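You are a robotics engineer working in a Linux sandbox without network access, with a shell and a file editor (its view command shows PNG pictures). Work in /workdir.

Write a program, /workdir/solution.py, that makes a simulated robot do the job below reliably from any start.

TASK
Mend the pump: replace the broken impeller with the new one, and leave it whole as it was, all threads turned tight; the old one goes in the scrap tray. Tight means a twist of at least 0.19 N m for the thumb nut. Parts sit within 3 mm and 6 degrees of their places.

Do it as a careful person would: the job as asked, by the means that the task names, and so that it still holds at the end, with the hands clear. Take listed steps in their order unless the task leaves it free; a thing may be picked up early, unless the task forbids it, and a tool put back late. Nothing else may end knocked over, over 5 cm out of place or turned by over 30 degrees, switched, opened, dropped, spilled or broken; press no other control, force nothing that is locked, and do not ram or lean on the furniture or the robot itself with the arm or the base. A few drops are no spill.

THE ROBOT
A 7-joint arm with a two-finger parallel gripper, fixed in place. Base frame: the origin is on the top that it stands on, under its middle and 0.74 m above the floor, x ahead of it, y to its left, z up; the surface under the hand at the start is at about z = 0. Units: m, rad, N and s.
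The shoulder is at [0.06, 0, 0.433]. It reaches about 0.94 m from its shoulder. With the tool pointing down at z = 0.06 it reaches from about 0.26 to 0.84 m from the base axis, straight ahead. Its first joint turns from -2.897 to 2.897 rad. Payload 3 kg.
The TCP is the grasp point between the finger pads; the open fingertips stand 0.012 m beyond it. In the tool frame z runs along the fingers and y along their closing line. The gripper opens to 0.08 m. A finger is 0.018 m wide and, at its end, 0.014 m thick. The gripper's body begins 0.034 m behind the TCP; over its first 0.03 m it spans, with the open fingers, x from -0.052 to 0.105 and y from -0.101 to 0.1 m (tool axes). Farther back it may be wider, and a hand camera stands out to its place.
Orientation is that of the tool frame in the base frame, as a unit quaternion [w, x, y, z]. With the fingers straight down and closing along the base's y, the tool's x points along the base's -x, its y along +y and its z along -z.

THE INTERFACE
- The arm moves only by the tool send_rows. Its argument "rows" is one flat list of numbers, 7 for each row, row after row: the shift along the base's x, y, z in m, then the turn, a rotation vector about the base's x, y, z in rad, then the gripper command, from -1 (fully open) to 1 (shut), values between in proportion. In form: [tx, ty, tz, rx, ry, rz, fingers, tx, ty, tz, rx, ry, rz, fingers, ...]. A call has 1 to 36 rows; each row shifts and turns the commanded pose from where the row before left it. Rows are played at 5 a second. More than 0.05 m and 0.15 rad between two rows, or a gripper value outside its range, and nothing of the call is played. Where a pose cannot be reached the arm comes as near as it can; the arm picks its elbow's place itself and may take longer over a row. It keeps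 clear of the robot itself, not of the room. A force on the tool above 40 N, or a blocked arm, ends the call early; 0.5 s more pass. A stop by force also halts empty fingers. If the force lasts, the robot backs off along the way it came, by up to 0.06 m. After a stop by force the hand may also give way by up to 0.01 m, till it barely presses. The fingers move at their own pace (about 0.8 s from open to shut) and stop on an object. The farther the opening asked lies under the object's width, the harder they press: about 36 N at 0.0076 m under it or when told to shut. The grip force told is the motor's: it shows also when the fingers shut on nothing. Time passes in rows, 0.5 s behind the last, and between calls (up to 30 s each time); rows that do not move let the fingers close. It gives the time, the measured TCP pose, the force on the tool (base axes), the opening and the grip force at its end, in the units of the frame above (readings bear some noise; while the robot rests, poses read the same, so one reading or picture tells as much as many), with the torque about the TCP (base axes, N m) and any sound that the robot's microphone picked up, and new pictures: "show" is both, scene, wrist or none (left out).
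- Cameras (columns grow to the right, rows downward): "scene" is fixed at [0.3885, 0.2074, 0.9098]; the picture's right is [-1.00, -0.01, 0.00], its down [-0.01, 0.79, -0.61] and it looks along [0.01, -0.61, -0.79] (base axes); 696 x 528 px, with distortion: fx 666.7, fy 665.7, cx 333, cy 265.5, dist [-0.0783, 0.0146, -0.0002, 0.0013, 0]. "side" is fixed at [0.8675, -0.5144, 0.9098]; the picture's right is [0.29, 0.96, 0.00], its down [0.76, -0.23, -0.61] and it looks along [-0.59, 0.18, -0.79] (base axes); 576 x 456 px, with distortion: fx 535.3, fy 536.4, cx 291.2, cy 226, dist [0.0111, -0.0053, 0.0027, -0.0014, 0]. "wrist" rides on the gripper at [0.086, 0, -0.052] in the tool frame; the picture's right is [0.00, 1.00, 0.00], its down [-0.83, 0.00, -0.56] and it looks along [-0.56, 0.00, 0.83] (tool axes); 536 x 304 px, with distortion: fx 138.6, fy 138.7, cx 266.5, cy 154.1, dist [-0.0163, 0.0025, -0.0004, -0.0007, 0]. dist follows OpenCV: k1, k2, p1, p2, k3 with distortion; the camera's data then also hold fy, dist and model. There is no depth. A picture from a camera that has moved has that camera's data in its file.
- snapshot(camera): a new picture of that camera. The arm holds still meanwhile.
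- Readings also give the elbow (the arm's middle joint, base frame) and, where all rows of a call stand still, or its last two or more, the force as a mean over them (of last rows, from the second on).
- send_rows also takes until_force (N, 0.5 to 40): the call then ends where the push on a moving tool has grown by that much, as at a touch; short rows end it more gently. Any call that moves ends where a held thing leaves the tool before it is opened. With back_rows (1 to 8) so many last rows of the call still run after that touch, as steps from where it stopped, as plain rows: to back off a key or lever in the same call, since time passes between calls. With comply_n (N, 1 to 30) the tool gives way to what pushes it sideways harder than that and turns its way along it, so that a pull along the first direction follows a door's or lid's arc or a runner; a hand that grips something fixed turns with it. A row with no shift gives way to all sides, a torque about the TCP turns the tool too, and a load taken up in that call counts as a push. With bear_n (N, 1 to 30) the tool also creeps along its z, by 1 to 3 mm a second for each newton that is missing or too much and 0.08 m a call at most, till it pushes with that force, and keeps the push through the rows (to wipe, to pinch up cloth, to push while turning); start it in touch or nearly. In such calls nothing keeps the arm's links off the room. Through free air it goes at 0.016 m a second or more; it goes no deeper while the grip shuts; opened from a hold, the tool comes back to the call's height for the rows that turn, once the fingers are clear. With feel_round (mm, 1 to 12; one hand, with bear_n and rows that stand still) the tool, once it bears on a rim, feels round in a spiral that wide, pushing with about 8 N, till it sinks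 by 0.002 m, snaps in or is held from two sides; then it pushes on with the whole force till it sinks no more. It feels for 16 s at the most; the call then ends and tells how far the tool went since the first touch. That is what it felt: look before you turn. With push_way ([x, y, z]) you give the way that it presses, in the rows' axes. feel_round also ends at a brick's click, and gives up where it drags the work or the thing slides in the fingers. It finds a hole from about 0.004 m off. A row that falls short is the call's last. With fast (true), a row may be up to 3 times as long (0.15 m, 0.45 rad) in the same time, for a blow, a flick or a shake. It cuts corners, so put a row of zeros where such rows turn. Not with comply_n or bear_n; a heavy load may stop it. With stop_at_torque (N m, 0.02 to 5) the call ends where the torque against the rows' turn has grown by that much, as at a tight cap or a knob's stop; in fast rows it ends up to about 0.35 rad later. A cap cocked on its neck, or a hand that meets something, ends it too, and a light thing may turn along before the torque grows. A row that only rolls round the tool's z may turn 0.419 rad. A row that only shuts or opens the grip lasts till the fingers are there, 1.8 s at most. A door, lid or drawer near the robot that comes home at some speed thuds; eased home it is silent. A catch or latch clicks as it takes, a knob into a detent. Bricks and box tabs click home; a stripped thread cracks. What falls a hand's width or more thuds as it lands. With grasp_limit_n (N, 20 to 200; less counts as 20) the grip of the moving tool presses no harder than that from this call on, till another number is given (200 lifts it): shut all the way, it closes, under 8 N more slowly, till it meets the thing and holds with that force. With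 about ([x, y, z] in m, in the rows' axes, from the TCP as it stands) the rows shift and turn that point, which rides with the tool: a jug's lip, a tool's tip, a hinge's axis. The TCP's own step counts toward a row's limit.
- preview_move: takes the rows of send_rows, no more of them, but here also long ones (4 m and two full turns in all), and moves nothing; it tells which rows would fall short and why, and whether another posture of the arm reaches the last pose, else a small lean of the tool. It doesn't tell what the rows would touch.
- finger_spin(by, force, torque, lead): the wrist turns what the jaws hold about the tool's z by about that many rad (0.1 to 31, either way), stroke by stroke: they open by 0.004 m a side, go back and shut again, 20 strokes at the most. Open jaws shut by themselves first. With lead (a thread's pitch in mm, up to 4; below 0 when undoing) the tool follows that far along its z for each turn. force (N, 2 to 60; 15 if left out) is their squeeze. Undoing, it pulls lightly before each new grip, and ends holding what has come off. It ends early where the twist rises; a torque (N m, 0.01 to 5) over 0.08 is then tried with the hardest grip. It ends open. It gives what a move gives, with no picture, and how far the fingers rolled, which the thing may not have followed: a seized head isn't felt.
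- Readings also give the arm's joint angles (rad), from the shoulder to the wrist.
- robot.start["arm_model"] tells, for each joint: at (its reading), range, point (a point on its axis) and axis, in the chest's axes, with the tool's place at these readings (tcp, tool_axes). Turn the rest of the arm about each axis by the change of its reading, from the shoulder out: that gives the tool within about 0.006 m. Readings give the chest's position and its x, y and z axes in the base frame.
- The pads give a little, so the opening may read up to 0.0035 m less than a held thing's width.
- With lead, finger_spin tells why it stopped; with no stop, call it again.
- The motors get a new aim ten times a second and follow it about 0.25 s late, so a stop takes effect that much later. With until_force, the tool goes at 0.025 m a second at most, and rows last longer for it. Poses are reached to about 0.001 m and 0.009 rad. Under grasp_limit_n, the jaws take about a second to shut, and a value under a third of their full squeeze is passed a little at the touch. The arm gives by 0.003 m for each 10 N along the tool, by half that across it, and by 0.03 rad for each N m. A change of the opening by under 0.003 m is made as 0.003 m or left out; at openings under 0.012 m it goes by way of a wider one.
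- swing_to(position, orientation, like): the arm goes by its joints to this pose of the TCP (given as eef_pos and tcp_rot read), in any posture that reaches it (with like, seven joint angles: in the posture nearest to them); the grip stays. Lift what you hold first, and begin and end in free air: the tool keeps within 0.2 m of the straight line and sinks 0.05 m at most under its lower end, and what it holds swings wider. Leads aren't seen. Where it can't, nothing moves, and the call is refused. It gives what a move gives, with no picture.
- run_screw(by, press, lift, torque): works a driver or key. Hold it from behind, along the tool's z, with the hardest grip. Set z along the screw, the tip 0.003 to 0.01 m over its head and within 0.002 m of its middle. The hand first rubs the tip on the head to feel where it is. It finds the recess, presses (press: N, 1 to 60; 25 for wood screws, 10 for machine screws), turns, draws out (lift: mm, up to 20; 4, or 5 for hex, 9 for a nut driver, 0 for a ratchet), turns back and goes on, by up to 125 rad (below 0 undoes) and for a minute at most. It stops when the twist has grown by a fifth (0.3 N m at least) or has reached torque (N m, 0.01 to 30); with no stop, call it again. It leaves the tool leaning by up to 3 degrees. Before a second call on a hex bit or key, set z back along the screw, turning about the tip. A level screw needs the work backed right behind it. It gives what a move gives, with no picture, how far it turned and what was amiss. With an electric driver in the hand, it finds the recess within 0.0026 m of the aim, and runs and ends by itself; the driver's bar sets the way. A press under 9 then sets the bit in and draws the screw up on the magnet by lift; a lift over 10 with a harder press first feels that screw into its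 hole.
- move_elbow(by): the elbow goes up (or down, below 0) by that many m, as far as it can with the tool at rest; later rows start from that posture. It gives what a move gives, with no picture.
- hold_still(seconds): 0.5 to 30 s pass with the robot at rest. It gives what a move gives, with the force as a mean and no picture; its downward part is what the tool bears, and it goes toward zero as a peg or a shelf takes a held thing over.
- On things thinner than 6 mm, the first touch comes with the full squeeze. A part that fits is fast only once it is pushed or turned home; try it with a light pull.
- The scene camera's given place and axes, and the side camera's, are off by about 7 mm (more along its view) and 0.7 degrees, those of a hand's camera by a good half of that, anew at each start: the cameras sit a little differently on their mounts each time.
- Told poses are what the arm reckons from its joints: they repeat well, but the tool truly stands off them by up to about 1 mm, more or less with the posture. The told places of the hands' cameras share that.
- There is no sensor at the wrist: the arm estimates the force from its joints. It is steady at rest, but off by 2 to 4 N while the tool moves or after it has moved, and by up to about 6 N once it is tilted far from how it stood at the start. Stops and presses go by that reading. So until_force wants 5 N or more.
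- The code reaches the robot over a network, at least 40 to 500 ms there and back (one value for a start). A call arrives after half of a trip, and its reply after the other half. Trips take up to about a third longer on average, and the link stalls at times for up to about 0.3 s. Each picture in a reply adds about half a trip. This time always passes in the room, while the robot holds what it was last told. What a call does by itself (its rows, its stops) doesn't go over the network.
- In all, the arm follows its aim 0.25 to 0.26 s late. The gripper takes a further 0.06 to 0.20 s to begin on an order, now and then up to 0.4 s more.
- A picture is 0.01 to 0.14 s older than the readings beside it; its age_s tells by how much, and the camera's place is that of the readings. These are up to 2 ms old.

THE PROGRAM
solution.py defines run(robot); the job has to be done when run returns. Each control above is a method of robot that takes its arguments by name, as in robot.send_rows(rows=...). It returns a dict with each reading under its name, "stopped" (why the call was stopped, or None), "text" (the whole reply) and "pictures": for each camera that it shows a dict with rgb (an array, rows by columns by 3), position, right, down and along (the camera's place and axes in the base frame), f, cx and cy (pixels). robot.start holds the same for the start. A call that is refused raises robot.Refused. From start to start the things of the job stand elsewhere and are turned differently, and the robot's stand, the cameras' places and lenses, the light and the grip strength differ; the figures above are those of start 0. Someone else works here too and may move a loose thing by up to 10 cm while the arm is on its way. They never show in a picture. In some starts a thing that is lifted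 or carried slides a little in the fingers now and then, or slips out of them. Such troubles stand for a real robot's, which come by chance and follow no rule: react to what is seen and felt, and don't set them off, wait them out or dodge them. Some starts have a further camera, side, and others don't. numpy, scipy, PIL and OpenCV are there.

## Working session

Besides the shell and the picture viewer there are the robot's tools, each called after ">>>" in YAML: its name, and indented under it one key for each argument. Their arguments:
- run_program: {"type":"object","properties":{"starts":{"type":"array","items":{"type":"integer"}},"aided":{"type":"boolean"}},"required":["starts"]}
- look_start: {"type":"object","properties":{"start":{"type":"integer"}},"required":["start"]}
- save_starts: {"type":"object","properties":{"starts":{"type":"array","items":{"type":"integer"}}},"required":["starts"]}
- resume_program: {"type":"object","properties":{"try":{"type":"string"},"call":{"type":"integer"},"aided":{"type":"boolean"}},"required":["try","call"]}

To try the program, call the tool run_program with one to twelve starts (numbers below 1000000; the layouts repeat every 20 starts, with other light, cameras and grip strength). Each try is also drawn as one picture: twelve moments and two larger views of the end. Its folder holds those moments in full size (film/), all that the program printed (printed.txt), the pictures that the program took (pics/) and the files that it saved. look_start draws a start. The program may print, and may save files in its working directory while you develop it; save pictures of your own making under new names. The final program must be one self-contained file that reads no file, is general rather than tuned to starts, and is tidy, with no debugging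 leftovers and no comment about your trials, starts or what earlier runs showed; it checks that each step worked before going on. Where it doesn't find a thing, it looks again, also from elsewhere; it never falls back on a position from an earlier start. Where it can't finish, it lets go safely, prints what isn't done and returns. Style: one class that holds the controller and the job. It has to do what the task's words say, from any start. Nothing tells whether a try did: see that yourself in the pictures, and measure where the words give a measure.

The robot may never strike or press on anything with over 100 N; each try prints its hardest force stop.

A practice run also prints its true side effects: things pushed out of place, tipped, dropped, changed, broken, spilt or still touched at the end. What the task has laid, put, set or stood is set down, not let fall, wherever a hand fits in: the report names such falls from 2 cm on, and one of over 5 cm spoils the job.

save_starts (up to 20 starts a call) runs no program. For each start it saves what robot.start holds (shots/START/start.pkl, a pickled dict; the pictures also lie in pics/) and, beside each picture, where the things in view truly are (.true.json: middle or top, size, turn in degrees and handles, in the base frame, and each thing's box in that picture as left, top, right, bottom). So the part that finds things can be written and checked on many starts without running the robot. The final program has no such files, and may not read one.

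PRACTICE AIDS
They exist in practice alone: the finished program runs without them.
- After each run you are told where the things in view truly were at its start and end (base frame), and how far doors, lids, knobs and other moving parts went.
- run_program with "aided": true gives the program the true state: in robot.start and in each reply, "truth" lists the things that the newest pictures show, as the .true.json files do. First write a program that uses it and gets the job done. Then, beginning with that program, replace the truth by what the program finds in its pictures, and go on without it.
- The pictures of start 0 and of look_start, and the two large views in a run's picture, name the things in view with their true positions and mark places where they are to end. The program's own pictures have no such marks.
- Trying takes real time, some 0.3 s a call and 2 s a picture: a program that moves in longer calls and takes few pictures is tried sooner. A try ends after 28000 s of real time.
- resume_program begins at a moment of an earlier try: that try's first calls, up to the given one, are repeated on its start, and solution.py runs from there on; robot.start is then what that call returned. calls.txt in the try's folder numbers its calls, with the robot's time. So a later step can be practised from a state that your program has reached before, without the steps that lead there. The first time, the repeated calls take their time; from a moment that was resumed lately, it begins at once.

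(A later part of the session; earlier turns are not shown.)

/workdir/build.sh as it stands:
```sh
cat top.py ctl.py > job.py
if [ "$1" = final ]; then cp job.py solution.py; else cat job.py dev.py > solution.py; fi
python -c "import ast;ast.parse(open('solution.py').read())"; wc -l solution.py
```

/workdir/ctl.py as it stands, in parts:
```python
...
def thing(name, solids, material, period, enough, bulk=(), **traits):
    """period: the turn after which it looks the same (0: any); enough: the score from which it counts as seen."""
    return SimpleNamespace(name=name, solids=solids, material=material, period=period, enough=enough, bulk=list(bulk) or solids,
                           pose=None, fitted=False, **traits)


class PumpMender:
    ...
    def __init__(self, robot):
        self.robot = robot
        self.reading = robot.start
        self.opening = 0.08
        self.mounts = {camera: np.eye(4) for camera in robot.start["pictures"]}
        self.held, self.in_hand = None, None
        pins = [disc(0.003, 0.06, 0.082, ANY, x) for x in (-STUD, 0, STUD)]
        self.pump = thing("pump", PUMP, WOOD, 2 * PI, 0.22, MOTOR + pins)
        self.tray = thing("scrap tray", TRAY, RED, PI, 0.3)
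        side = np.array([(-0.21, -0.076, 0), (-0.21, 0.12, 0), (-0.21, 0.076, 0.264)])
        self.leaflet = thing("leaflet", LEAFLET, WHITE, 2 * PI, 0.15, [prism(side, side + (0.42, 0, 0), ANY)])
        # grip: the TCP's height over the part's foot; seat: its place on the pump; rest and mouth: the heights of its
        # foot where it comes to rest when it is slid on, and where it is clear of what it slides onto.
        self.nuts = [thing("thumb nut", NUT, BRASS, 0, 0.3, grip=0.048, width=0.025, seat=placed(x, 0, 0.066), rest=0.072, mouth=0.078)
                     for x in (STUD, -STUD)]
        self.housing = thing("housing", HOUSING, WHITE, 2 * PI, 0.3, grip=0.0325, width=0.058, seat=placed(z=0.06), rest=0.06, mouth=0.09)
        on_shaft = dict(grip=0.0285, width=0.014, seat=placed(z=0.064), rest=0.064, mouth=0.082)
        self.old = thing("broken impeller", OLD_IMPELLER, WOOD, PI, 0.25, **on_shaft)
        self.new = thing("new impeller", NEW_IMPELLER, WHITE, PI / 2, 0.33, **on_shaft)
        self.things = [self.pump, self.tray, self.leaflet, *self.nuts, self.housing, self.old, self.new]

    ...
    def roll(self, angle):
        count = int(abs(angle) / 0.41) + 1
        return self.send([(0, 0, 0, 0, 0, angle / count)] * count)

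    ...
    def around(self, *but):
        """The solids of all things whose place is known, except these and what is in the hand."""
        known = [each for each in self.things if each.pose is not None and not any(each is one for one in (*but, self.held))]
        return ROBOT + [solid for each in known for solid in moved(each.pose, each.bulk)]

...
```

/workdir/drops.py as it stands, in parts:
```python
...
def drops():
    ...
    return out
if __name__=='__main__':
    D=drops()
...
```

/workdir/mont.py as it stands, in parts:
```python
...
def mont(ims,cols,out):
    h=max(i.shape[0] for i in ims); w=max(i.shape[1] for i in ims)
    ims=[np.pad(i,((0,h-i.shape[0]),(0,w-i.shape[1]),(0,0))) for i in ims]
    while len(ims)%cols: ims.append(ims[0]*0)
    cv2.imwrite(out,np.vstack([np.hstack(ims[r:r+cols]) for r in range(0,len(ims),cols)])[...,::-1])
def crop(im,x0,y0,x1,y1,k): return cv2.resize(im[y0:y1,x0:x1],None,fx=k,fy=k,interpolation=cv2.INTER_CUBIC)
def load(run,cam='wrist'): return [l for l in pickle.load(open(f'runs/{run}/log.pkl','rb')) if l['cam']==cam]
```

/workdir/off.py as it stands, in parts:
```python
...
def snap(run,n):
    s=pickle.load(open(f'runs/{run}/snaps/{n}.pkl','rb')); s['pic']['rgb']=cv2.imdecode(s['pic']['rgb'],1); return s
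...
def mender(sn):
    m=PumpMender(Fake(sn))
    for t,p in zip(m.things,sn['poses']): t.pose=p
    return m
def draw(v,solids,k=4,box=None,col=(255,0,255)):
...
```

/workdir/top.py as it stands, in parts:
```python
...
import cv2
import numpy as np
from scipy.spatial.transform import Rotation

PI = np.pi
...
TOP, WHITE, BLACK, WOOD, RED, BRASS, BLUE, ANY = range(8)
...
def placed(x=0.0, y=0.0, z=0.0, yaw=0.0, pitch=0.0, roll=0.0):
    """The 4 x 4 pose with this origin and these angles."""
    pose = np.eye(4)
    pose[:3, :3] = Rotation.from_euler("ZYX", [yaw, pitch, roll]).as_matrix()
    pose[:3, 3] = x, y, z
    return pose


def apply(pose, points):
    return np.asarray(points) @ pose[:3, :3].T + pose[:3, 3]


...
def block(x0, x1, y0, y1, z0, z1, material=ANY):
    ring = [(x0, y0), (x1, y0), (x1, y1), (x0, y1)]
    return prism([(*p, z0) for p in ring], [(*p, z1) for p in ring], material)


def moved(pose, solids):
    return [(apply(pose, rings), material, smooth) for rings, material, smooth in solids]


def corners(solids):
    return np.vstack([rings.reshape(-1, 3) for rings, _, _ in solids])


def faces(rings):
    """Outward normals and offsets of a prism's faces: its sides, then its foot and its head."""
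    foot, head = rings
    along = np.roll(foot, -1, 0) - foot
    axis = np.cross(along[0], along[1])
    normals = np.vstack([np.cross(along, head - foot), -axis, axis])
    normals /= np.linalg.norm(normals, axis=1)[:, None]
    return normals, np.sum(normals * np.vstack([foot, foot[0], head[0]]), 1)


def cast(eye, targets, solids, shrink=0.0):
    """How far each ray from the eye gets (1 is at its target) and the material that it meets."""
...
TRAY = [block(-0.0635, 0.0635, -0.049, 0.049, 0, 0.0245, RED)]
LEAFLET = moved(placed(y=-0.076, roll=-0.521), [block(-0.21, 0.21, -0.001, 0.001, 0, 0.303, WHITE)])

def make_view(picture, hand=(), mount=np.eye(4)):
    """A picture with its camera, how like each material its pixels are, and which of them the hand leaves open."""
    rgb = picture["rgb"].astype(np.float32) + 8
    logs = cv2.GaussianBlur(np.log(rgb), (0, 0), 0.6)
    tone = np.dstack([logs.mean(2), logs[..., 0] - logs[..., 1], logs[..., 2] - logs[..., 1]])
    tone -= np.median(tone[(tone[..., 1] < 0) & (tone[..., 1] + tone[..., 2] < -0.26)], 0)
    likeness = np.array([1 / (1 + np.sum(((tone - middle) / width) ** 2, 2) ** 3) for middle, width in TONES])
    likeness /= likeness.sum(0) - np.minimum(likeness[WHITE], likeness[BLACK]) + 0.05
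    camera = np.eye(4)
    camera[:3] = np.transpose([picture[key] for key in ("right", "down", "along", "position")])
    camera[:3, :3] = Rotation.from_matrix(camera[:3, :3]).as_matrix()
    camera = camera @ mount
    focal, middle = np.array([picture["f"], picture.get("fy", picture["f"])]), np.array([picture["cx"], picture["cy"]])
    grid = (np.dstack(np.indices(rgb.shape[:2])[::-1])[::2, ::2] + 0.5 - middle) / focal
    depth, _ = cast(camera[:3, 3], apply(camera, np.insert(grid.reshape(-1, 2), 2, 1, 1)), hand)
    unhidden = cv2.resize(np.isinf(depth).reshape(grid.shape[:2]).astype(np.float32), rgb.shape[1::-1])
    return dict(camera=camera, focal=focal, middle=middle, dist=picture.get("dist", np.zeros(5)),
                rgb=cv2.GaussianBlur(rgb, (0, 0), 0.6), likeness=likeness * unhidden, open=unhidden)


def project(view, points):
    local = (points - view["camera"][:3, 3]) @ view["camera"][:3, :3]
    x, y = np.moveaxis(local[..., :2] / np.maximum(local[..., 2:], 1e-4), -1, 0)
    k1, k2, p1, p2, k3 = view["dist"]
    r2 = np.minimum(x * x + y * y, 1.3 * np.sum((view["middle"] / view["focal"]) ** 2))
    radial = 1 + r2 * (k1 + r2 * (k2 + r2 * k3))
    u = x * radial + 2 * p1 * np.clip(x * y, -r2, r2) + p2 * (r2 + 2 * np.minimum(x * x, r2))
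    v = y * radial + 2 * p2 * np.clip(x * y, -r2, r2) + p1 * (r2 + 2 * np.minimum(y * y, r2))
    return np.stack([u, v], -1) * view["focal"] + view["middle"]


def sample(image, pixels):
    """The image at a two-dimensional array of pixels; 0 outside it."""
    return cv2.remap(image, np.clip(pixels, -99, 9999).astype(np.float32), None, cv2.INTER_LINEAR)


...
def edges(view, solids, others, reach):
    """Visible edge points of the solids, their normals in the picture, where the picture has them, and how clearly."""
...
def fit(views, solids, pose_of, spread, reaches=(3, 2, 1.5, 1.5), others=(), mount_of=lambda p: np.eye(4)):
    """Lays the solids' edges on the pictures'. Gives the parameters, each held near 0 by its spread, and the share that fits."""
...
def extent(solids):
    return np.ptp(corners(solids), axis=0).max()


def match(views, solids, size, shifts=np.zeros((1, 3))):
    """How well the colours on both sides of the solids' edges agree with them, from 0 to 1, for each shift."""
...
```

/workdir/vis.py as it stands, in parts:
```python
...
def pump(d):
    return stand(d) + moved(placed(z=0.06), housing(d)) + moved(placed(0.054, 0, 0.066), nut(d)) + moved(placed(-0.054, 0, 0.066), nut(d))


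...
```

```bash
cd /workdir; cp top.py top_v1.py; cp ctl.py ctl_v1.py; python - <<'E'
s=open('top.py').read()

s=s.replace('''def faces(rings):''','''def skin(solids):
    """Points all along the solids' edges."""
    return np.vstack([np.linspace(rings, other, count).reshape(-1, 3) for rings, _, smooth in solids
                      for other, count in ((rings[::-1], 13), (np.roll(rings, 1, 1), 1 if smooth else 21))])


def faces(rings):''')

old=s[s.index("    focal, middle = np.array([picture"):s.index("def project(view, points):")]
new='''    view = dict(camera=camera @ mount, focal=np.array([picture["f"], picture.get("fy", picture["f"])]),
                middle=np.array([picture["cx"], picture["cy"]]), dist=np.array(picture.get("dist", np.zeros(5))),
                rgb=cv2.GaussianBlur(rgb, (0, 0), 0.6))
    view["open"] = np.isinf(trace(view, hand)[0]).astype(np.float32)
    return {**view, "likeness": likeness * view["open"]}


def trace(view, solids):
    """For each pixel, how far ahead of the camera it meets the solids, and their material there."""
    height, width = view["rgb"].shape[:2]
    grid = (np.dstack(np.indices((height, width))[::-1])[::2, ::2] + 0.5 - view["middle"]) / view["focal"]
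    rays = np.insert(cv2.undistortPoints(grid.reshape(-1, 1, 2), np.eye(3), view["dist"])[:, 0], 2, 1, 1)
    return [np.kron(each.reshape(grid.shape[:2]), np.ones((2, 2), int))[:height, :width]
            for each in cast(view["camera"][:3, 3], apply(view["camera"], rays), solids)]


def against(view, solids):
    """The view with these known solids counted as bare bench, so that only what is strange to them stands out."""
    met = trace(view, solids)[1]
    expected = met == np.arange(ANY)[:, None, None]
    likeness = view["likeness"] * np.where(expected, np.float32(0.2), np.float32(1))
    likeness[TOP] = np.sum(view["likeness"] * expected, 0)
    return {**view, "likeness": likeness * (met != ANY), "open": view["open"] * (met != ANY)}


'''
s=s.replace(old,new).replace("    camera = camera @ mount\n","")

s+='''

def clumps(views, solids, material, middle, span, others):
    """(score, place) for the spots in space near middle where all views agree on a patch of this material and size."""
    cell = 0.005
    ticks = np.arange(-span, span, cell)
    grid = np.stack(np.meshgrid(middle[0] + ticks, middle[1] + ticks, np.arange(0.012, 0.115, 0.012)), -1)
    inner, outer = (int(0.4 * extent(solids) / cell) | 1,) * 2, (int(1.3 * extent(solids) / cell + 4) | 1,) * 2
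    votes, count = np.log(0.05), 1
    for view in views:
        pixels = project(view, grid).reshape(len(grid), -1, 2)
        depth = np.minimum(trace(view, others)[0], 9).astype(np.float32)
        patch, top, unhidden, depth = (sample(image, pixels).reshape(grid.shape[:3])
                                       for image in (view["likeness"][material], view["likeness"][TOP], view["open"], depth))
        seen = unhidden * (depth > (grid - view["camera"][:3, 3]) @ view["camera"][:3, 2])
        bare = (cv2.blur(top, outer) + 0.01) / (cv2.blur(unhidden, outer) + 0.02)
        votes, count = votes + seen * np.log(cv2.blur(patch, inner) * bare ** 2 + 0.02), count + seen
    score = np.exp(votes / count) * (count > 2.5)
    peaks = (score == maximum_filter(score, (2 * inner[0] + 3, 2 * inner[0] + 3, 7))) & (score > 0.06)
    return sorted(zip(score[peaks], grid[peaks]), key=lambda entry: -entry[0])


def tumbled(views, solids, material, period, place, others):
    """Looks for the solids lying any way round, with their patch of this material near a place. Gives (score, pose)."""
    size, found, fits = extent(solids), [], []
    centre = placed(*-corners([solid for solid in solids if solid[1] == material]).mean(0))
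    cube = np.indices((5, 5, 5)).reshape(3, -1).T - 2

    def shifted(pose, step):
        scores = match(views, moved(pose @ centre, solids), size, cube * step)
        return scores.max(), placed(*cube[scores.argmax()] * step) @ pose

    for tilt in np.arange(7) * PI / 6:
        for way in np.linspace(0, 2 * PI, max(round(12 * np.sin(tilt)), 1), endpoint=False):
            for spin in np.arange(0, max(period - 0.01, 0.01), PI / 6):
                found.append(shifted(placed(*place, way, tilt) @ placed(yaw=spin), size / 12))
    for _, pose in sorted(found, key=lambda entry: -entry[0])[:8]:
        for angle in (0.26, 0.26, 0.13, 0.13):
            turns = [np.zeros(3), *np.eye(3) * angle, *np.eye(3) * -angle]
            _, pose = max((shifted(pose @ placed(0, 0, 0, *turn), size * angle / 8) for turn in turns), key=lambda entry: entry[0])

        def pose_of(p):
            return pose @ placed(*p[:3], p[3] * bool(period), *p[4:]) @ centre

        p, share = fit(views, solids, pose_of, (size / 10,) * 3 + (0.15,) * 3, (5, 4, 3, 2, 2, 1.5, 1.5), others)
        fits.append((share * match(views, moved(pose_of(p), solids), size)[0], pose_of(p)))
    return max(fits, key=lambda entry: entry[0])
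'''
s=s.replace("import numpy as np\n","import numpy as np\nfrom scipy.ndimage import maximum_filter\n")
s=s.rstrip()+"\n\n\n"
s=s.replace("[0])\n\n\n\n\ndef clumps","[0])\n\n\ndef clumps").replace("\n\n\n\ndef clumps","\n\n\ndef clumps")
open('top.py','w').write(s)
c=open('ctl.py').read()
c=c.replace('self.tray = thing("scrap tray", TRAY, RED, PI, 0.3)','self.tray = thing("scrap tray", TRAY, RED, PI, 0.3, TRAY_WALLS)')
open('ctl.py','w').write(c)
s=open('top.py').read()
s=s.replace('''LEAFLET = moved(''','''TRAY_WALLS = [block(-0.0635, 0.0635, -0.049, 0.049, 0, 0.004, RED)] + [
    solid for yaw in (0, PI) for solid in moved(placed(yaw=yaw), [block(0.058, 0.0635, -0.049, 0.049, 0, 0.0245, RED),
                                                                   block(-0.0635, 0.0635, 0.043, 0.049, 0, 0.0245, RED)])]
LEAFLET = moved(''')
open('top.py','w').write(s)
E
sh build.sh; nproc; cat > t10.py <<'E'
from drops import *
import time, os
from multiprocessing import Pool
cv2.setNumThreads(1)
def setup(d):
    S=[snap(d['run'],n) for n in d['far']]; m=mender(S[0])
    part=next(t for t in m.things if t.name==d['name'] and t.pose is None)
    # earlier dropped parts have only rough poses in this log: give them their fitted ones if known
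    for e in D:
        if e['run']==d['run'] and e['call']<d['call'] and os.path.exists(f"v/pose_{e['run']}_{e['call']}.npy"):
            t=min((t for t in m.things if t.name==e['name'] and t.pose is not None),key=lambda t:np.linalg.norm(t.pose[:2,3]-e['t']['centre'][:2]))
            t.pose=np.load(f"v/pose_{e['run']}_{e['call']}.npy")
    return S,m,part
def one(i):
    d=D[i]; S,m,part=setup(d); t0=time.process_time(); others=m.around(part); c=np.array(d['t']['centre'])
    V=[against(view(s),others) for s in S[1:2]+S[3:]]
    far=clumps(V,part.solids,part.material,m.pump.pose[:3,3],.45,others)
    f=' '.join(f"{sc:.2f}{'*' if np.linalg.norm(p-c)<.03 else ''}" for sc,p in far[:4]); t1=time.process_time()
    N=[against(view(snap(d['run'],n)),others) for n in d['near']]
    near=clumps(N,part.solids,part.material,c,.05,others)
    if not near: return f"{i} {d['msg']} far {f} NO NEAR",None
    sc,pose=tumbled(N,part.solids,part.material,part.period,near[0][1],others)
    pts=corners(part.solids); mid=apply(pose,(pts.max(0)+pts.min(0))/2)
    np.save(f"v/pose_{d['run']}_{d['call']}.npy",pose)
    im=np.vstack([cv2.resize(draw(v,moved(pose,part.solids)),(240,120),interpolation=cv2.INTER_AREA) for v in N[:2]]); cv2.putText(im,str(i),(2,14),0,.5,(255,255,0),1)
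    return f"{i} {d['msg'][:40]:40} far {f:24} near {near[0][0]:.2f} sc {sc:.2f} tilt {np.degrees(np.arccos(pose[2,2])):.0f} err {((mid-c)*1e3).round().astype(int)} low {apply(pose,pts)[:,2].min()*1e3:.0f} t {t1-t0:.0f}+{time.process_time()-t1:.0f}",im
D=drops()
if __name__=='__main__':
    idx=[int(a) for a in sys.argv[1:]] or range(len(D))
    with Pool(os.cpu_count()) as p: R=p.map(one,idx,1)
    for r in R: print(r[0])
    ims=[r[1] for r in R if r[1] is not None]
    mont(ims[:30],6,'v/a.png')
    if ims[30:]: mont(ims[30:],6,'v/b.png')
E
OMP_NUM_THREADS=1 OPENBLAS_NUM_THREADS=1 timeout 560 python t10.py
```

```text
969 solution.py
2
0 nut B [ -48 -243   11] tilt 84 z [-0.007 far 0.23* 0.15 0.12 0.12     near 0.30 sc 0.51 tilt 83 err [ 1 -2  0] low -0 t 4+6
1 new B [-85 -20  27] tilt 0 z [0.014, 0.0 far 0.26* 0.19 0.18 0.17     near 0.25 sc 0.49 tilt 1 err [-1 -1  0] low 15 t 4+13
2 nut P [ -35 -218   11] tilt 84 z [-0.007 far 0.20* 0.15 0.10 0.08     near 0.26 sc 0.47 tilt 83 err [-1  0  0] low -1 t 5+6
3 broken P [  15 -182   12] tilt 117 z [-0 far 0.15 0.13 0.13 0.13*     near 0.23 sc 0.31 tilt 160 err [  1   7 -10] low -11 t 4+13
4 housing B [ 181 -158   30] tilt 0 z [0.0 far 0.31* 0.10 0.08 0.06     near 0.15 sc 0.58 tilt 0 err [-1 -1  0] low -0 t 4+21
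5 nut B [ 191 -280   11] tilt 84 z [-0.007 far 0.23* 0.15 0.11 0.10     near 0.26 sc 0.51 tilt 83 err [-1  1  0] low -0 t 3+5
6 new B [ -46 -110   13] tilt 0 z [0.0, 0. far 0.29* 0.25 0.17 0.16     near 0.25 sc 0.53 tilt 0 err [0 1 0] low 1 t 3+12
7 housing P [  37 -243   30] tilt 0 z [0.0 far 0.25* 0.22 0.16 0.14     near 0.14 sc 0.61 tilt 0 err [0 0 0] low 0 t 3+19
8 nut B [109 -83  12] tilt 84 z [-0.009, 0 far 0.26* 0.16 0.12 0.11     near 0.26 sc 0.51 tilt 84 err [ 1 -2  0] low -0 t 4+5
9 new B [  15 -140   13] tilt 0 z [0.0, 0. far 0.29* 0.16 0.16 0.16     near 0.26 sc 0.52 tilt 0 err [ 1 -1  0] low 1 t 4+13
10 nut P [-39  -2  85] tilt 0 z [0.06, 0.11 far 0.22* 0.16 0.11 0.10     near 0.19 sc 0.45 tilt 1 err [ 0 -1 -1] low 60 t 4+6
11 broken B [-127   -3   13] tilt 0 z [0.0, far 0.22* 0.15 0.14 0.14     near 0.21 sc 0.48 tilt 0 err [ 1 -1  0] low 1 t 4+13
12 housing P [  17 -145   23] tilt 127 z [- far 0.21 0.12 0.12 0.07      near 0.11 sc 0.32 tilt 127 err [-21 -13  14] low 0 t 3+20
13 nut B [ 132 -308   11] tilt 83 z [-0.008 far 0.10 0.09 0.09 0.09      near 0.13 sc 0.42 tilt 83 err [-1  2  0] low -1 t 4+6
14 new B [-61 -94  13] tilt 0 z [0.0, 0.025 far 0.26* 0.21 0.17 0.15     near 0.26 sc 0.50 tilt 0 err [-1  1  0] low 1 t 4+13
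15 nut P [-81   6  39] tilt 0 z [0.014, 0.0 far 0.19* 0.12 0.09 0.08     near 0.20 sc 0.52 tilt 0 err [ 0  1 -1] low 14 t 4+6
16 broken P [  -9 -173   13] tilt 0 z [0.0, far 0.24* 0.16 0.16 0.15     near 0.24 sc 0.21 tilt 120 err [-3  0 -2] low -7 t 4+13
17 housing B [-260  -84   30] tilt 0 z [0.0 far 0.23* 0.15 0.12 0.10     near 0.17 sc 0.32 tilt 62 err [-2 11  2] low -32 t 3+20
18 nut B [ -16 -115   11] tilt 84 z [-0.007 far 0.27* 0.16 0.13 0.12     near 0.27 sc 0.49 tilt 83 err [-1 -1  1] low -0 t 4+5
19 new B [-225   36   13] tilt 124 z [-0.01 far 0.22 0.22* 0.21 0.18     near 0.27 sc 0.41 tilt 123 err [ 1 -1  1] low 1 t 4+14
20 nut P [   3 -111   11] tilt 84 z [-0.007 far 0.30 0.21* 0.16 0.11     near 0.22 sc 0.36 tilt 84 err [ 0 -1  1] low -0 t 4+6
21 broken P [-152  -90   12] tilt 117 z [-0 far 0.16 0.14 0.12* 0.12     near 0.21 sc 0.53 tilt 135 err [-12  -7   4] low 2 t 4+14
22 nut B [  92 -254   11] tilt 84 z [-0.007 far 0.25* 0.17 0.16 0.14     near 0.28 sc 0.49 tilt 83 err [2 0 0] low -1 t 5+6
23 new B [ 93 159  13] tilt 124 z [-0.017,  far 0.28* 0.21 0.21 0.18     near 0.27 sc 0.62 tilt 126 err [ 1  1 -1] low -1 t 4+13
24 broken B [ -4 -88  12] tilt 117 z [-0.01 far 0.21* 0.15 0.15 0.14     near 0.21 sc 0.45 tilt 118 err [1 1 0] low -1 t 4+14
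25 housing P [-120 -239   23] tilt 127 z [- far 0.22* 0.11 0.11 0.11     near 0.13 sc 0.49 tilt 127 err [1 0 0] low -0 t 3+22
26 nut B [ -93 -222   11] tilt 84 z [-0.007 far 0.25* 0.12 0.11 0.10     near 0.29 sc 0.49 tilt 83 err [ 1 -1  0] low -1 t 4+6
27 broken B [-188   -1   12] tilt 117 z [-0 far 0.23* 0.15 0.15 0.14     near 0.22 sc 0.39 tilt 115 err [1 0 0] low -2 t 4+13
28 nut P [   3 -146   12] tilt 84 z [-0.009 far 0.25* 0.10 0.09 0.09     near 0.26 sc 0.40 tilt 84 err [ 2  0 -1] low -1 t 4+6
29 new P [218 -60  22] tilt 48 z [-0.006, 0 far 0.24* 0.17 0.16 0.15     near 0.25 sc 0.43 tilt 47 err [0 0 0] low -1 t 3+13
30 housing B [  22 -250   30] tilt 0 z [0.0 far 0.23* 0.15 0.14 0.09     near 0.14 sc 0.56 tilt 0 err [1 0 0] low -0 t 4+21
31 nut B [ 159 -255   11] tilt 84 z [-0.007 far 0.23* 0.12 0.10 0.09     near 0.25 sc 0.42 tilt 83 err [-1  1  1] low -0 t 4+6
32 broken B [ -59 -144   12] tilt 117 z [-0 far 0.24* 0.15 0.15 0.15     near 0.23 sc 0.45 tilt 119 err [-1  0  0] low -0 t 4+14
33 nut P [-17 -11  89] tilt 0 z [0.064, 0.1 far 0.15 0.11 0.11 0.10      near 0.17 sc 0.37 tilt 0 err [-1  1 -1] low 64 t 4+6
34 new B [-96 250  13] tilt 126 z [-0.017,  far 0.22* 0.18 0.18 0.17     near 0.21 sc 0.46 tilt 128 err [-1  1  1] low 0 t 4+14
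35 housing P [ -69 -131   42] tilt 90 z [-0 far 0.16 0.10 0.10 0.09      near 0.14 sc 0.32 tilt 89 err [ 5 -6 -9] low -35 t 4+20
36 nut B [ -23 -249   11] tilt 84 z [-0.007 far 0.21* 0.16 0.11 0.10     near 0.24 sc 0.46 tilt 83 err [0 1 0] low -1 t 4+6
37 nut P [-16 -67  20] tilt 60 z [-0.008, 0 far 0.29* 0.18 0.13 0.12     near 0.25 sc 0.46 tilt 60 err [-1  1  0] low -0 t 3+6
38 new B [ 36 -88  13] tilt 124 z [-0.017,  far 0.27* 0.20 0.19 0.15     near 0.25 sc 0.54 tilt 128 err [-1  0 -1] low -1 t 4+13
39 nut B [ 168 -215   12] tilt 84 z [-0.009 far 0.16* 0.16* 0.12 0.12    near 0.27 sc 0.37 tilt 85 err [ 2 -2 -2] low -2 t 4+6
40 broken B [-133 -242   13] tilt 0 z [0.0, far 0.22* 0.14 0.14 0.14     near 0.24 sc 0.23 tilt 119 err [ 3  1 -3] low -8 t 4+14
41 nut P [-102 -223   11] tilt 84 z [-0.007 far 0.15* 0.13 0.12 0.11     near 0.23 sc 0.38 tilt 83 err [ 1 -1  0] low -1 t 4+6
42 new P [ -9 191  13] tilt 124 z [-0.017,  far 0.28* 0.26 0.23 0.21     near 0.22 sc 0.46 tilt 127 err [ 1 -1  0] low -1 t 4+13
43 housing B [ -42 -146   30] tilt 0 z [0.0 far 0.25* 0.19 0.11 0.08     near 0.14 sc 0.50 tilt 0 err [ 1 -2  0] low -0 t 4+20
44 nut B [ 205 -142   25] tilt 180 z [0.0,  far 0.25* 0.13 0.12 0.12     near 0.29 sc 0.42 tilt 180 err [0 1 1] low 2 t 4+6
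45 new B [-103  -91   13] tilt 124 z [-0.01 far 0.28* 0.18 0.15 0.15     near 0.26 sc 0.47 tilt 128 err [0 2 0] low -0 t 3+12
46 nut P [-105  -88   12] tilt 84 z [-0.009 far 0.17* 0.11 0.11 0.10     near 0.17 sc 0.39 tilt 85 err [ 0  2 -1] low -1 t 4+6
47 broken P [  82 -109   12] tilt 117 z [-0 far 0.24* 0.15 0.15 0.13     near 0.23 sc 0.50 tilt 118 err [ 0  2 -1] low -1 t 4+13
48 housing B [ -57 -173   30] tilt 0 z [0.0 far 0.28* 0.14 0.08 0.07     near 0.14 sc 0.57 tilt 0 err [0 1 0] low 0 t 3+20
49 nut B [  59 -268   11] tilt 84 z [-0.007 far 0.22* 0.16 0.14 0.14     near 0.26 sc 0.53 tilt 84 err [0 1 0] low -1 t 4+6
50 new B [-182  -58   13] tilt 0 z [0.0, 0. far 0.27* 0.19 0.18 0.18     near 0.24 sc 0.53 tilt 0 err [0 0 0] low 1 t 3+13
51 nut P [-190   -1   12] tilt 84 z [-0.009 far 0.28* 0.12 0.12 0.11     near 0.27 sc 0.48 tilt 84 err [ 1 -1 -1] low -1 t 4+6
52 broken P [-139 -326   13] tilt 0 z [0.0, far 0.14 0.13 0.13 0.12      near 0.15 sc 0.38 tilt 0 err [ 0 -1  0] low 0 t 4+13
53 housing B [ -96 -120   30] tilt 0 z [0.0 far 0.28* 0.11 0.09 0.09     near 0.13 sc 0.54 tilt 0 err [0 0 0] low -0 t 3+21
```

View /workdir/v/a.png

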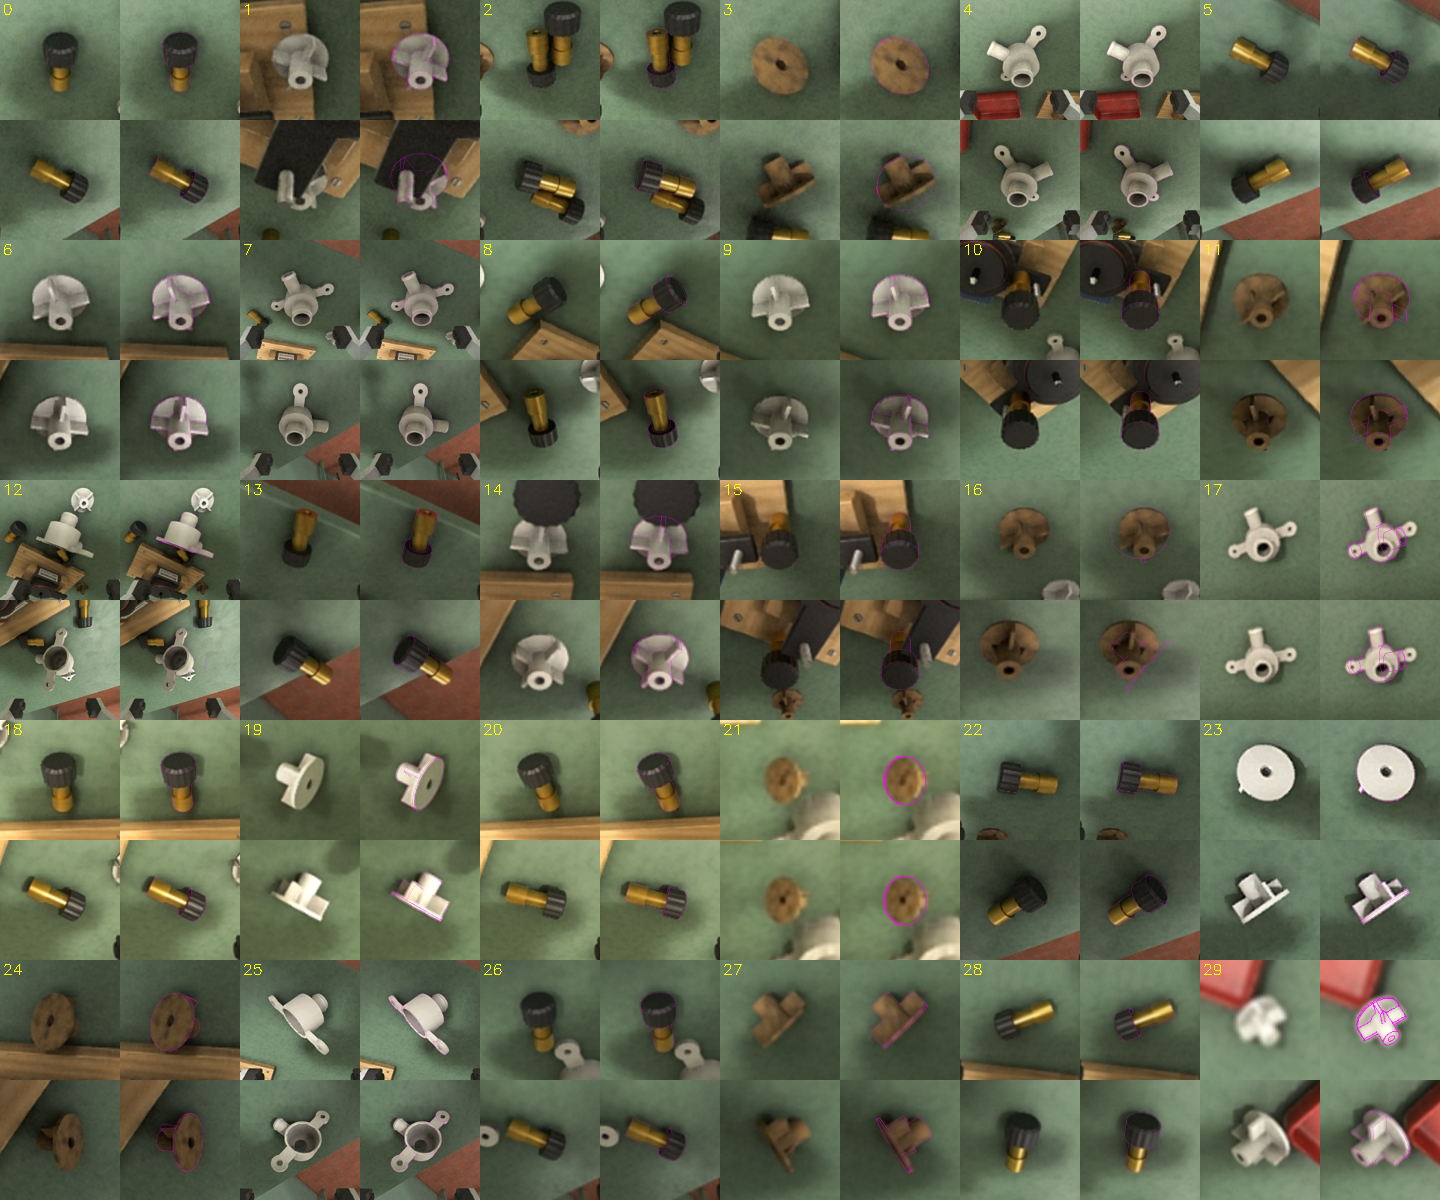

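```bash
cd /workdir; cat > t11.py <<'E'
from drops import *
D=drops(); ims=[]
for i in (11,16,40,3,27,47):
    d=D[i]
    for n in d['near']:
        v=view(snap(d['run'],n)); c=project(v,np.array([d['t']['centre']]))[0].astype(int)
        im=crop(v['raw'],c[0]-30,c[1]-30,c[0]+30,c[1]+30,4); ims.append(np.clip(im*1.6,0,255).astype(np.uint8))
mont(ims,6,'v/a.png')
E
python t11.py; grep -n "short\|Refused" runs/018_start*/log.txt | cut -c1-420 | head -12; sed -n '/DROP broken/,/COLLECTED/p' runs/018_start25/log.txt | cut -c1-300
```

```text
runs/018_start21/log.txt:453:#313 send25  t=514.6 p=[0.3002, 0.2294, 0.1232] y=391 pi=-0 q=[ 2.9  2.8 -3.6] F=[0.1, 0.3, 0.2] Tz=-0.16 gap=0.0576 out of reach, approached as far as the arm can: row 25 (row 25: joint 3, 7 at its end (1 is at the shoulder); short by 0.009 m and 0.052 rad)
runs/018_start21/log.txt:454:#314 send9  t=515.4 p=[0.3002, 0.2297, 0.1239] y=391 pi=-0 q=[ 2.8  2.8 -3.6] F=[-0.4, 0.0, 0.2] Tz=-0.12 gap=0.0576 out of reach, approached as far as the arm can: row 1 (row 1: joint 3, 7 at its end (1 is at the shoulder); short by 0.001 m and 0.105 rad)
runs/018_start23/log.txt:325:#222 send5  t=382.2 p=[0.2209, 0.5676, 0.1274] y=425 pi=18 q=[ 2.9  2.1 -3.6] F=[-1.5, 1.8, -1.3] Tz=0.0 gap=0.0133 out of reach, approached as far as the arm can: row 4 (row 4: joint 3, 7 at its end (1 is at the shoulder); short by 0.002 m and 0.122 rad)
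runs/018_start24/log.txt:436:#308 send25  t=492.7 p=[0.681, 0.5009, 0.3411] y=144 pi=0 q=[0.5 0.5 1.4] F=[-1.9, -3.8, 1.3] Tz=0.08 gap=0.0797 out of reach, approached as far as the arm can: row 17 (row 17: the arm is stretched; short by 0.003 m and 0.017 rad)
runs/018_start24/log.txt:438:#310 send24  t=494.1 p=[0.6806, 0.5009, 0.3393] y=154 pi=0 q=[0.4 0.5 1.2] F=[-1.2, -2.0, 1.2] Tz=0.08 gap=0.0797 out of reach, approached as far as the arm can: row 2 (row 2: the arm is stretched; short by 0.003 m and 0.052 rad)
runs/018_start24/log.txt:440:#312 send34  t=496.0 p=[0.6804, 0.5018, 0.3394] y=178 pi=0 q=[0.1 0.5 0.7] F=[-1.1, -0.4, 1.0] Tz=-0.03 gap=0.0797 out of reach, approached as far as the arm can: row 4 (row 4: the arm is stretched; short by 0.002 m and 0.052 rad)
runs/018_start24/log.txt:441:#313 send25  t=497.8 p=[0.6834, 0.5055, 0.3219] y=138 pi=-0 q=[0.  0.5 1.4] F=[-1.9, -1.8, 1.6] Tz=0.14 gap=0.0797 out of reach, approached as far as the arm can: row 6 (row 6: the arm is stretched; short by 0.004 m and 0.14 rad)
runs/018_start25/log.txt:386:#271 send3  t=471.6 p=[0.22, -0.4418, 0.1244] y=148 pi=0 q=[ 1.8  2.3 -1.5] F=[-1.7, 1.0, -0.7] Tz=-0.09 gap=0.0799 out of reach, approached as far as the arm can: row 2 (row 2: joint 1, 2 at its end (1 is at the shoulder); short by 0.017 m and 0.0 rad)
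runs/018_start25/log.txt:392:#276 send6  t=475.3 p=[0.2207, -0.4403, 0.2194] y=148 pi=-0 q=[ 1.6  2.4 -1.5] F=[-0.9, 0.8, -1.2] Tz=-0.05 gap=0.0799 out of reach, approached as far as the arm can: row 1 (row 1: joint 1, 2 at its end (1 is at the shoulder); short by 0.016 m and 0.0 rad)
runs/018_start25/log.txt:397:#280 send20  t=478.2 p=[0.2517, -0.4508, 0.2188] y=132 pi=-0 q=[ 1.6  2.3 -1.2] F=[-0.8, -0.3, -3.6] Tz=0.01 gap=0.0799 out of reach, approached as far as the arm can: row 3 (row 3: joint 1 at its end (1 is at the shoulder); short by 0.005 m and 0.07 rad)
runs/018_start25/log.txt:399:#282 send9  t=479.6 p=[0.2664, -0.4553, 0.2184] y=135 pi=-0 q=[ 1.6  2.3 -1.2] F=[-1.0, 4.2, -3.1] Tz=-0.06 gap=0.0799 out of reach, approached as far as the arm can: row 1 (row 1: joint 1 at its end (1 is at the shoulder); short by 0.019 m and 0.052 rad)
runs/018_start25/log.txt:401:#284 send26  t=481.7 p=[0.287, -0.46, 0.2186] y=153 pi=-0 q=[ 1.6  2.2 -1.5] F=[-1.4, 1.7, -0.9] Tz=-0.02 gap=0.0799 out of reach, approached as far as the arm can: row 4 (row 4: joint 1 at its end (1 is at the shoulder); short by 0.006 m and 0.105 rad)
DROP broken P [-152  -90   12] tilt 117 z [-0.017, 0.041] {'name': 'broken impeller', 'centre': [0.412, -0.512, 0.012], 'size': [0.04, 0.04, 0.025], 'yaw': 95.0, 'tilt': 117, 'foot_top_z': [-0.017, 0.041]}
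#280 send20  t=478.2 p=[0.2517, -0.4508, 0.2188] y=132 pi=-0 q=[ 1.6  2.3 -1.2] F=[-0.8, -0.3, -3.6] Tz=0.01 gap=0.0799 out of reach, approached as far as the arm can: row 3 (row 3: joint 1 at its end (1 is at the shoulder); short by 0.005 m and 0.07 rad)
#281 snap wrist
#282 send9  t=479.6 p=[0.2664, -0.4553, 0.2184] y=135 pi=-0 q=[ 1.6  2.3 -1.2] F=[-1.0, 4.2, -3.1] Tz=-0.06 gap=0.0799 out of reach, approached as far as the arm can: row 1 (row 1: joint 1 at its end (1 is at the shoulder); short by 0.019 m and 0.052 rad)
#283 snap wrist
#284 send26  t=481.7 p=[0.287, -0.46, 0.2186] y=153 pi=-0 q=[ 1.6  2.2 -1.5] F=[-1.4, 1.7, -0.9] Tz=-0.02 gap=0.0799 out of reach, approached as far as the arm can: row 4 (row 4: joint 1 at its end (1 is at the shoulder); short by 0.006 m and 0.105 rad)
#285 snap wrist
COLLECTED 285
```

View /workdir/v/a.png

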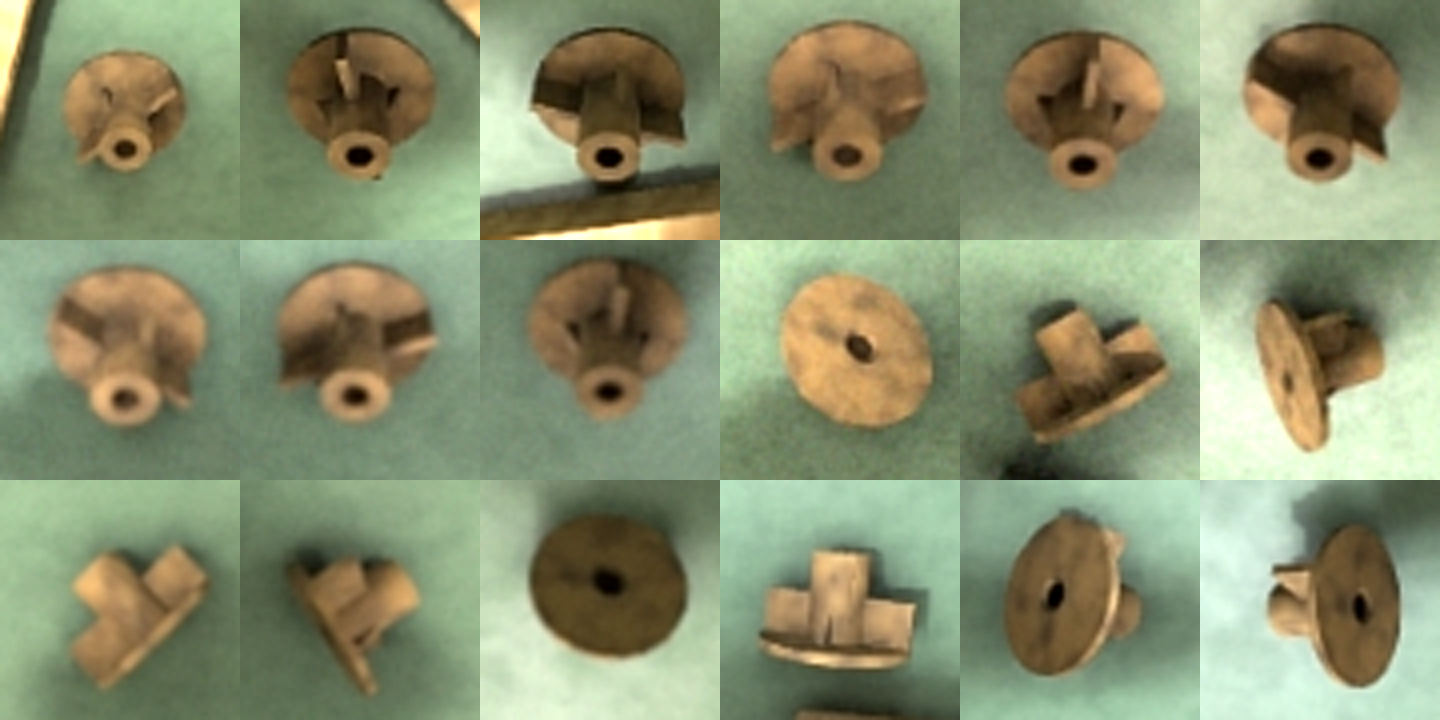

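```bash
cd /workdir; for f in runs/016_*/log.txt; do grep -o "q=\[ *[-0-9.]*" $f | tr -d 'q=[ ' | sort -g | sed -n '1p;$p' | tr '\n' ' '; echo -n "| "; done; echo; grep "^#.*send" runs/018_start21/log.txt | awk '{n=substr($1,2)+0; if(n>=262&&n<=314)print}' | cut -c1-95; echo;  grep "^#.*send" runs/018_start25/log.txt | awk '{n=substr($1,2)+0; if(n>=232&&n<=272)print}' | cut -c1-95; grep -h "joints allow" -r runs/016_start22/calls.txt | head -2; python -c "
import pickle; s=pickle.load(open('shots/0/start.pkl','rb')); print(s['text'][:1500]); print(s['arm_model'])"
```

```text
-0.2 1.2 | -1.1 0.4 | -0.1 1. | -0.5 0.8 | -0.3 0.7 | -0.2 1.1 | -0.3 0.8 | -0.1 1. | -0. 1.2 | -0.2 0.8 | -0.5 0.7 | -0.2 1.1 | 
#262 send12  t=428.7 p=[0.5519, 0.3117, 0.1397] y=255 pi=-0 q=[ 2.2  2.  -1.4] F=[0.3, -0.1, 0.
#263 send3  t=430.5 p=[0.5799, 0.2768, 0.1395] y=255 pi=-0 q=[ 2.2  2.  -1.5] F=[-0.4, -0.1, 1.
#264 send2  t=431.9 p=[0.5797, 0.2766, 0.2008] y=255 pi=-0 q=[ 2.1  2.  -1.4] F=[0.3, -0.1, 0.5
#268 send8  t=435.3 p=[0.4561, 0.212, 0.3398] y=257 pi=-0 q=[ 1.3  2.5 -1.4] F=[0.5, 0.6, -0.4]
#272 send24  t=442.3 p=[0.4438, 0.4543, 0.0696] y=147 pi=0 q=[2.1 1.8 0.7] F=[-0.6, -0.5, 0.2] 
#274 send20  t=447.5 p=[0.4442, 0.4525, 0.0703] y=267 pi=-0 q=[ 2.2  1.9 -1.4] F=[0.9, -0.7, 1.
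#276 send19  t=452.4 p=[0.4424, 0.4518, 0.0793] y=388 pi=0 q=[ 2.3  1.9 -3.5] F=[-0.3, 0.0, -0.
#278 send19  t=457.6 p=[0.4134, 0.3953, 0.074] y=270 pi=-0 q=[ 2.2  2.1 -1.6] F=[0.2, -1.8, 0.7
#280 send2  t=459.4 p=[0.4129, 0.3942, 0.074] y=266 pi=0 q=[ 2.2  2.1 -1.5] F=[-0.9, -0.7, 0.8]
#281 send1  t=460.3 p=[0.414, 0.3942, 0.0587] y=266 pi=-0 q=[ 2.2  2.1 -1.5] F=[0.4, -0.9, 0.7]
#282 send11 {'until_force': 6} t=463.2 p=[0.4128, 0.3947, 0.029] y=265 pi=-0 q=[ 2.3  2.  -1.5]
#284 send1  t=464.9 p=[0.4128, 0.3947, 0.0288] y=265 pi=-0 q=[ 2.3  2.  -1.5] F=[-0.8, -0.4, 0.
#285 send4 {'until_force': 15} t=466.4 p=[0.4127, 0.3945, 0.0482] y=265 pi=-0 q=[ 2.2  2.  -1.5
#286 send12  t=469.7 p=[0.5514, 0.3191, 0.1244] y=263 pi=-0 q=[ 2.1  1.9 -1.6] F=[-0.6, -1.0, 0
#287 send3  t=471.0 p=[0.5361, 0.2772, 0.1251] y=263 pi=-0 q=[ 2.1  2.1 -1.7] F=[0.4, 0.1, 0.3]
#288 send3  t=472.3 p=[0.536, 0.277, 0.1998] y=263 pi=-0 q=[ 1.9  2.1 -1.7] F=[0.1, -1.2, -0.8]
#292 send8  t=475.8 p=[0.4567, 0.2129, 0.3403] y=258 pi=0 q=[ 1.4  2.4 -1.6] F=[0.8, -0.7, -1.3
#296 send25  t=482.7 p=[0.4325, 0.3916, 0.0801] y=144 pi=-0 q=[2.  2.1 0.6] F=[-1.0, -0.5, 0.3]
#298 send19  t=487.7 p=[0.4325, 0.3916, 0.0815] y=264 pi=0 q=[ 2.   2.1 -1.5] F=[0.9, -0.4, -0.
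#300 send19  t=492.7 p=[0.4327, 0.3921, 0.0808] y=384 pi=-0 q=[ 2.   2.1 -3.6] F=[-0.3, -1.1, -
#302 send20  t=497.9 p=[0.5818, 0.505, 0.0777] y=265 pi=-0 q=[ 2.   1.2 -1.2] F=[-0.5, -0.3, 0.
#304 send2  t=499.6 p=[0.5829, 0.5044, 0.0774] y=265 pi=-0 q=[ 2.   1.2 -1.2] F=[0.2, -0.9, 0.4
#305 send1  t=500.5 p=[0.5818, 0.5046, 0.0625] y=265 pi=0 q=[ 2.1  1.2 -1.2] F=[0.4, -1.6, 1.2]
#306 send11 {'until_force': 6} t=503.4 p=[0.5834, 0.5041, 0.0324] y=265 pi=0 q=[ 2.1  1.2 -1.2]
#308 send1  t=505.7 p=[0.5833, 0.5043, 0.0326] y=265 pi=-0 q=[ 2.1  1.2 -1.2] F=[0.7, 0.2, 2.0]
#309 send4 {'until_force': 15} t=507.2 p=[0.5831, 0.5049, 0.0532] y=265 pi=0 q=[ 2.1  1.2 -1.2]
#313 send25  t=514.6 p=[0.3002, 0.2294, 0.1232] y=391 pi=-0 q=[ 2.9  2.8 -3.6] F=[0.1, 0.3, 0.2
#314 send9  t=515.4 p=[0.3002, 0.2297, 0.1239] y=391 pi=-0 q=[ 2.8  2.8 -3.6] F=[-0.4, 0.0, 0.2

#232 send27  t=400.1 p=[0.3748, -0.6526, 0.0844] y=33 pi=0 q=[0.1 1.3 1.5] F=[-0.5, 0.4, -1.0] 
#234 send19  t=405.9 p=[0.3749, -0.6516, 0.0843] y=153 pi=0 q=[ 0.4  1.3 -0.4] F=[-2.3, 1.1, 0.
#236 send19  t=410.9 p=[0.3752, -0.6519, 0.0837] y=274 pi=-0 q=[ 0.7  1.3 -2.4] F=[-0.2, 1.4, -
#238 send4  t=413.3 p=[0.3611, -0.5878, 0.0924] y=255 pi=-0 q=[ 0.7  1.6 -1.9] F=[1.1, 1.9, -1.
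#240 send2  t=415.1 p=[0.3639, -0.5877, 0.0935] y=255 pi=-0 q=[ 0.7  1.6 -1.9] F=[-0.7, 2.7, -2
#241 send1  t=416.0 p=[0.3629, -0.5877, 0.0776] y=255 pi=-0 q=[ 0.7  1.6 -1.9] F=[0.1, -0.8, -0
#242 send10 {'until_force': 6} t=418.7 p=[0.3624, -0.5877, 0.0478] y=255 pi=0 q=[ 0.6  1.6 -1.9
#244 send1  t=421.0 p=[0.3624, -0.5877, 0.0479] y=255 pi=0 q=[ 0.6  1.6 -1.9] F=[-2.0, 1.3, -0.
#245 send5 {'until_force': 15} t=422.9 p=[0.3622, -0.5881, 0.0675] y=255 pi=0 q=[ 0.7  1.6 -1.9
#246 send20  t=428.1 p=[0.2642, -0.4707, 0.1405] y=165 pi=0 q=[ 0.5  2.3 -0.4] F=[0.4, 0.7, -3.
#247 send3  t=429.4 p=[0.2983, -0.5004, 0.1404] y=165 pi=0 q=[ 0.5  2.1 -0.4] F=[-2.6, 1.7, -0.
#248 send2  t=430.5 p=[0.2978, -0.5004, 0.1997] y=165 pi=0 q=[ 0.6  2.2 -0.5] F=[-1.0, 0.4, -2.
#252 send9  t=434.5 p=[0.2222, -0.4203, 0.341] y=161 pi=-0 q=[ 0.8  2.5 -1.1] F=[-0.6, 2.0, 0.1
#256 send26  t=441.9 p=[0.3179, -0.3863, 0.0788] y=41 pi=0 q=[2.1 2.3 0.5] F=[-0.1, 0.4, -1.9] 
#258 send19  t=446.9 p=[0.3173, -0.3862, 0.0704] y=162 pi=0 q=[ 2.   2.3 -1.6] F=[-0.8, -0.2, 1
#260 send20  t=452.3 p=[0.3177, -0.3867, 0.0699] y=282 pi=-0 q=[ 1.9  2.3 -3.6] F=[-0.1, 0.0, 0
#262 send20  t=457.8 p=[0.1313, -0.3368, 0.0739] y=157 pi=-0 q=[ 2.1  2.6 -2. ] F=[1.6, -0.3, -
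#264 send2  t=459.8 p=[0.1311, -0.3382, 0.074] y=151 pi=0 q=[ 2.1  2.6 -1.9] F=[0.8, 2.0, 0.4] 
#265 send1  t=460.7 p=[0.1308, -0.3386, 0.0575] y=150 pi=0 q=[ 2.1  2.6 -1.8] F=[0.6, 3.1, -2.1
#266 send10 {'until_force': 6} t=463.5 p=[0.131, -0.3385, 0.0288] y=151 pi=-0 q=[ 2.2  2.6 -1.8
#268 send1  t=465.3 p=[0.131, -0.3385, 0.029] y=151 pi=-0 q=[ 2.2  2.6 -1.8] F=[-0.2, 1.9, -0.5
#269 send4 {'until_force': 15} t=466.9 p=[0.1307, -0.3384, 0.0496] y=151 pi=-0 q=[ 2.1  2.6 -1.
#270 send11  t=470.0 p=[0.2164, -0.4288, 0.1243] y=148 pi=-0 q=[ 1.8  2.4 -1.6] F=[1.1, 1.2, -1
#271 send3  t=471.6 p=[0.22, -0.4418, 0.1244] y=148 pi=0 q=[ 1.8  2.3 -1.5] F=[-1.7, 1.0, -0.7]
#272 send3  t=473.0 p=[0.2202, -0.4412, 0.2006] y=148 pi=-0 q=[ 1.6  2.4 -1.5] F=[0.1, 1.6, -1.
time_s: 0.0
eef_pos: [0.0917, -0.4625, 0.3467]
tcp_rot: [0.0, 0.001, 1.0, 0.0]
wrist_force: [0.0, 0.0, -0.1]
wrist_torque: [0.0, 0.0, -0.01]
finger_gap: 0.08
finger_force: 0.0
joint angles: [-1.501, -0.134, -0.002, 2.461, 0.0, 0.815, -1.501]
elbow: [0.0631, -0.039, 0.7569]
chest position: [-0.0001, -0.0, 0.433]
chest axes: [[1.0, 0.0, 0.0], [0.0, 1.0, 0.0], [0.0, 0.0, 1.0]]
{'at': [-1.50133, -0.13404, -0.00087, 2.46109, 0.0, 0.81455, -1.50133], 'range': [[-2.86234, 2.86234], [-1.72788, 1.72788], [-2.86234, 2.86234], [0.10472, 3.03687], [-2.86234, 2.86234], [-0.57596, 3.12414], [-3.64774, 2.07694]], 'point': [[0.06, 0.0, 0.0], [0.06, 0.0, 0.0], [0.0571, 0.0421, 0.3132], [0.0627, -0.0395, 0.3242], [0.0857, -0.3746, 0.1207], [0.0857, -0.3746, 0.1207], [0.0918, -0.4624, 0.0137]], 'axis': [[0.0, 0.0, 1.0], [0.9976, 0.0694, 0.0], [-0.0093, 0.1333, 0.991], [0.9976, 0.0685, 0.0001], [0.0499, -0.7256, -0.6863], [0.9976, 0.0686, 0.0001], [0.0001, 0.0, -1.0]], 'slides': [False, False, False, False, False, False, False], 'tcp': [0.0918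, -0.4624, -0.0863], 'tool_axes': [[-1.0, 0.0009, -0.0001], [0.0009, 1.0, 0.0], [0.0001, 0.0, -1.0]]}
```

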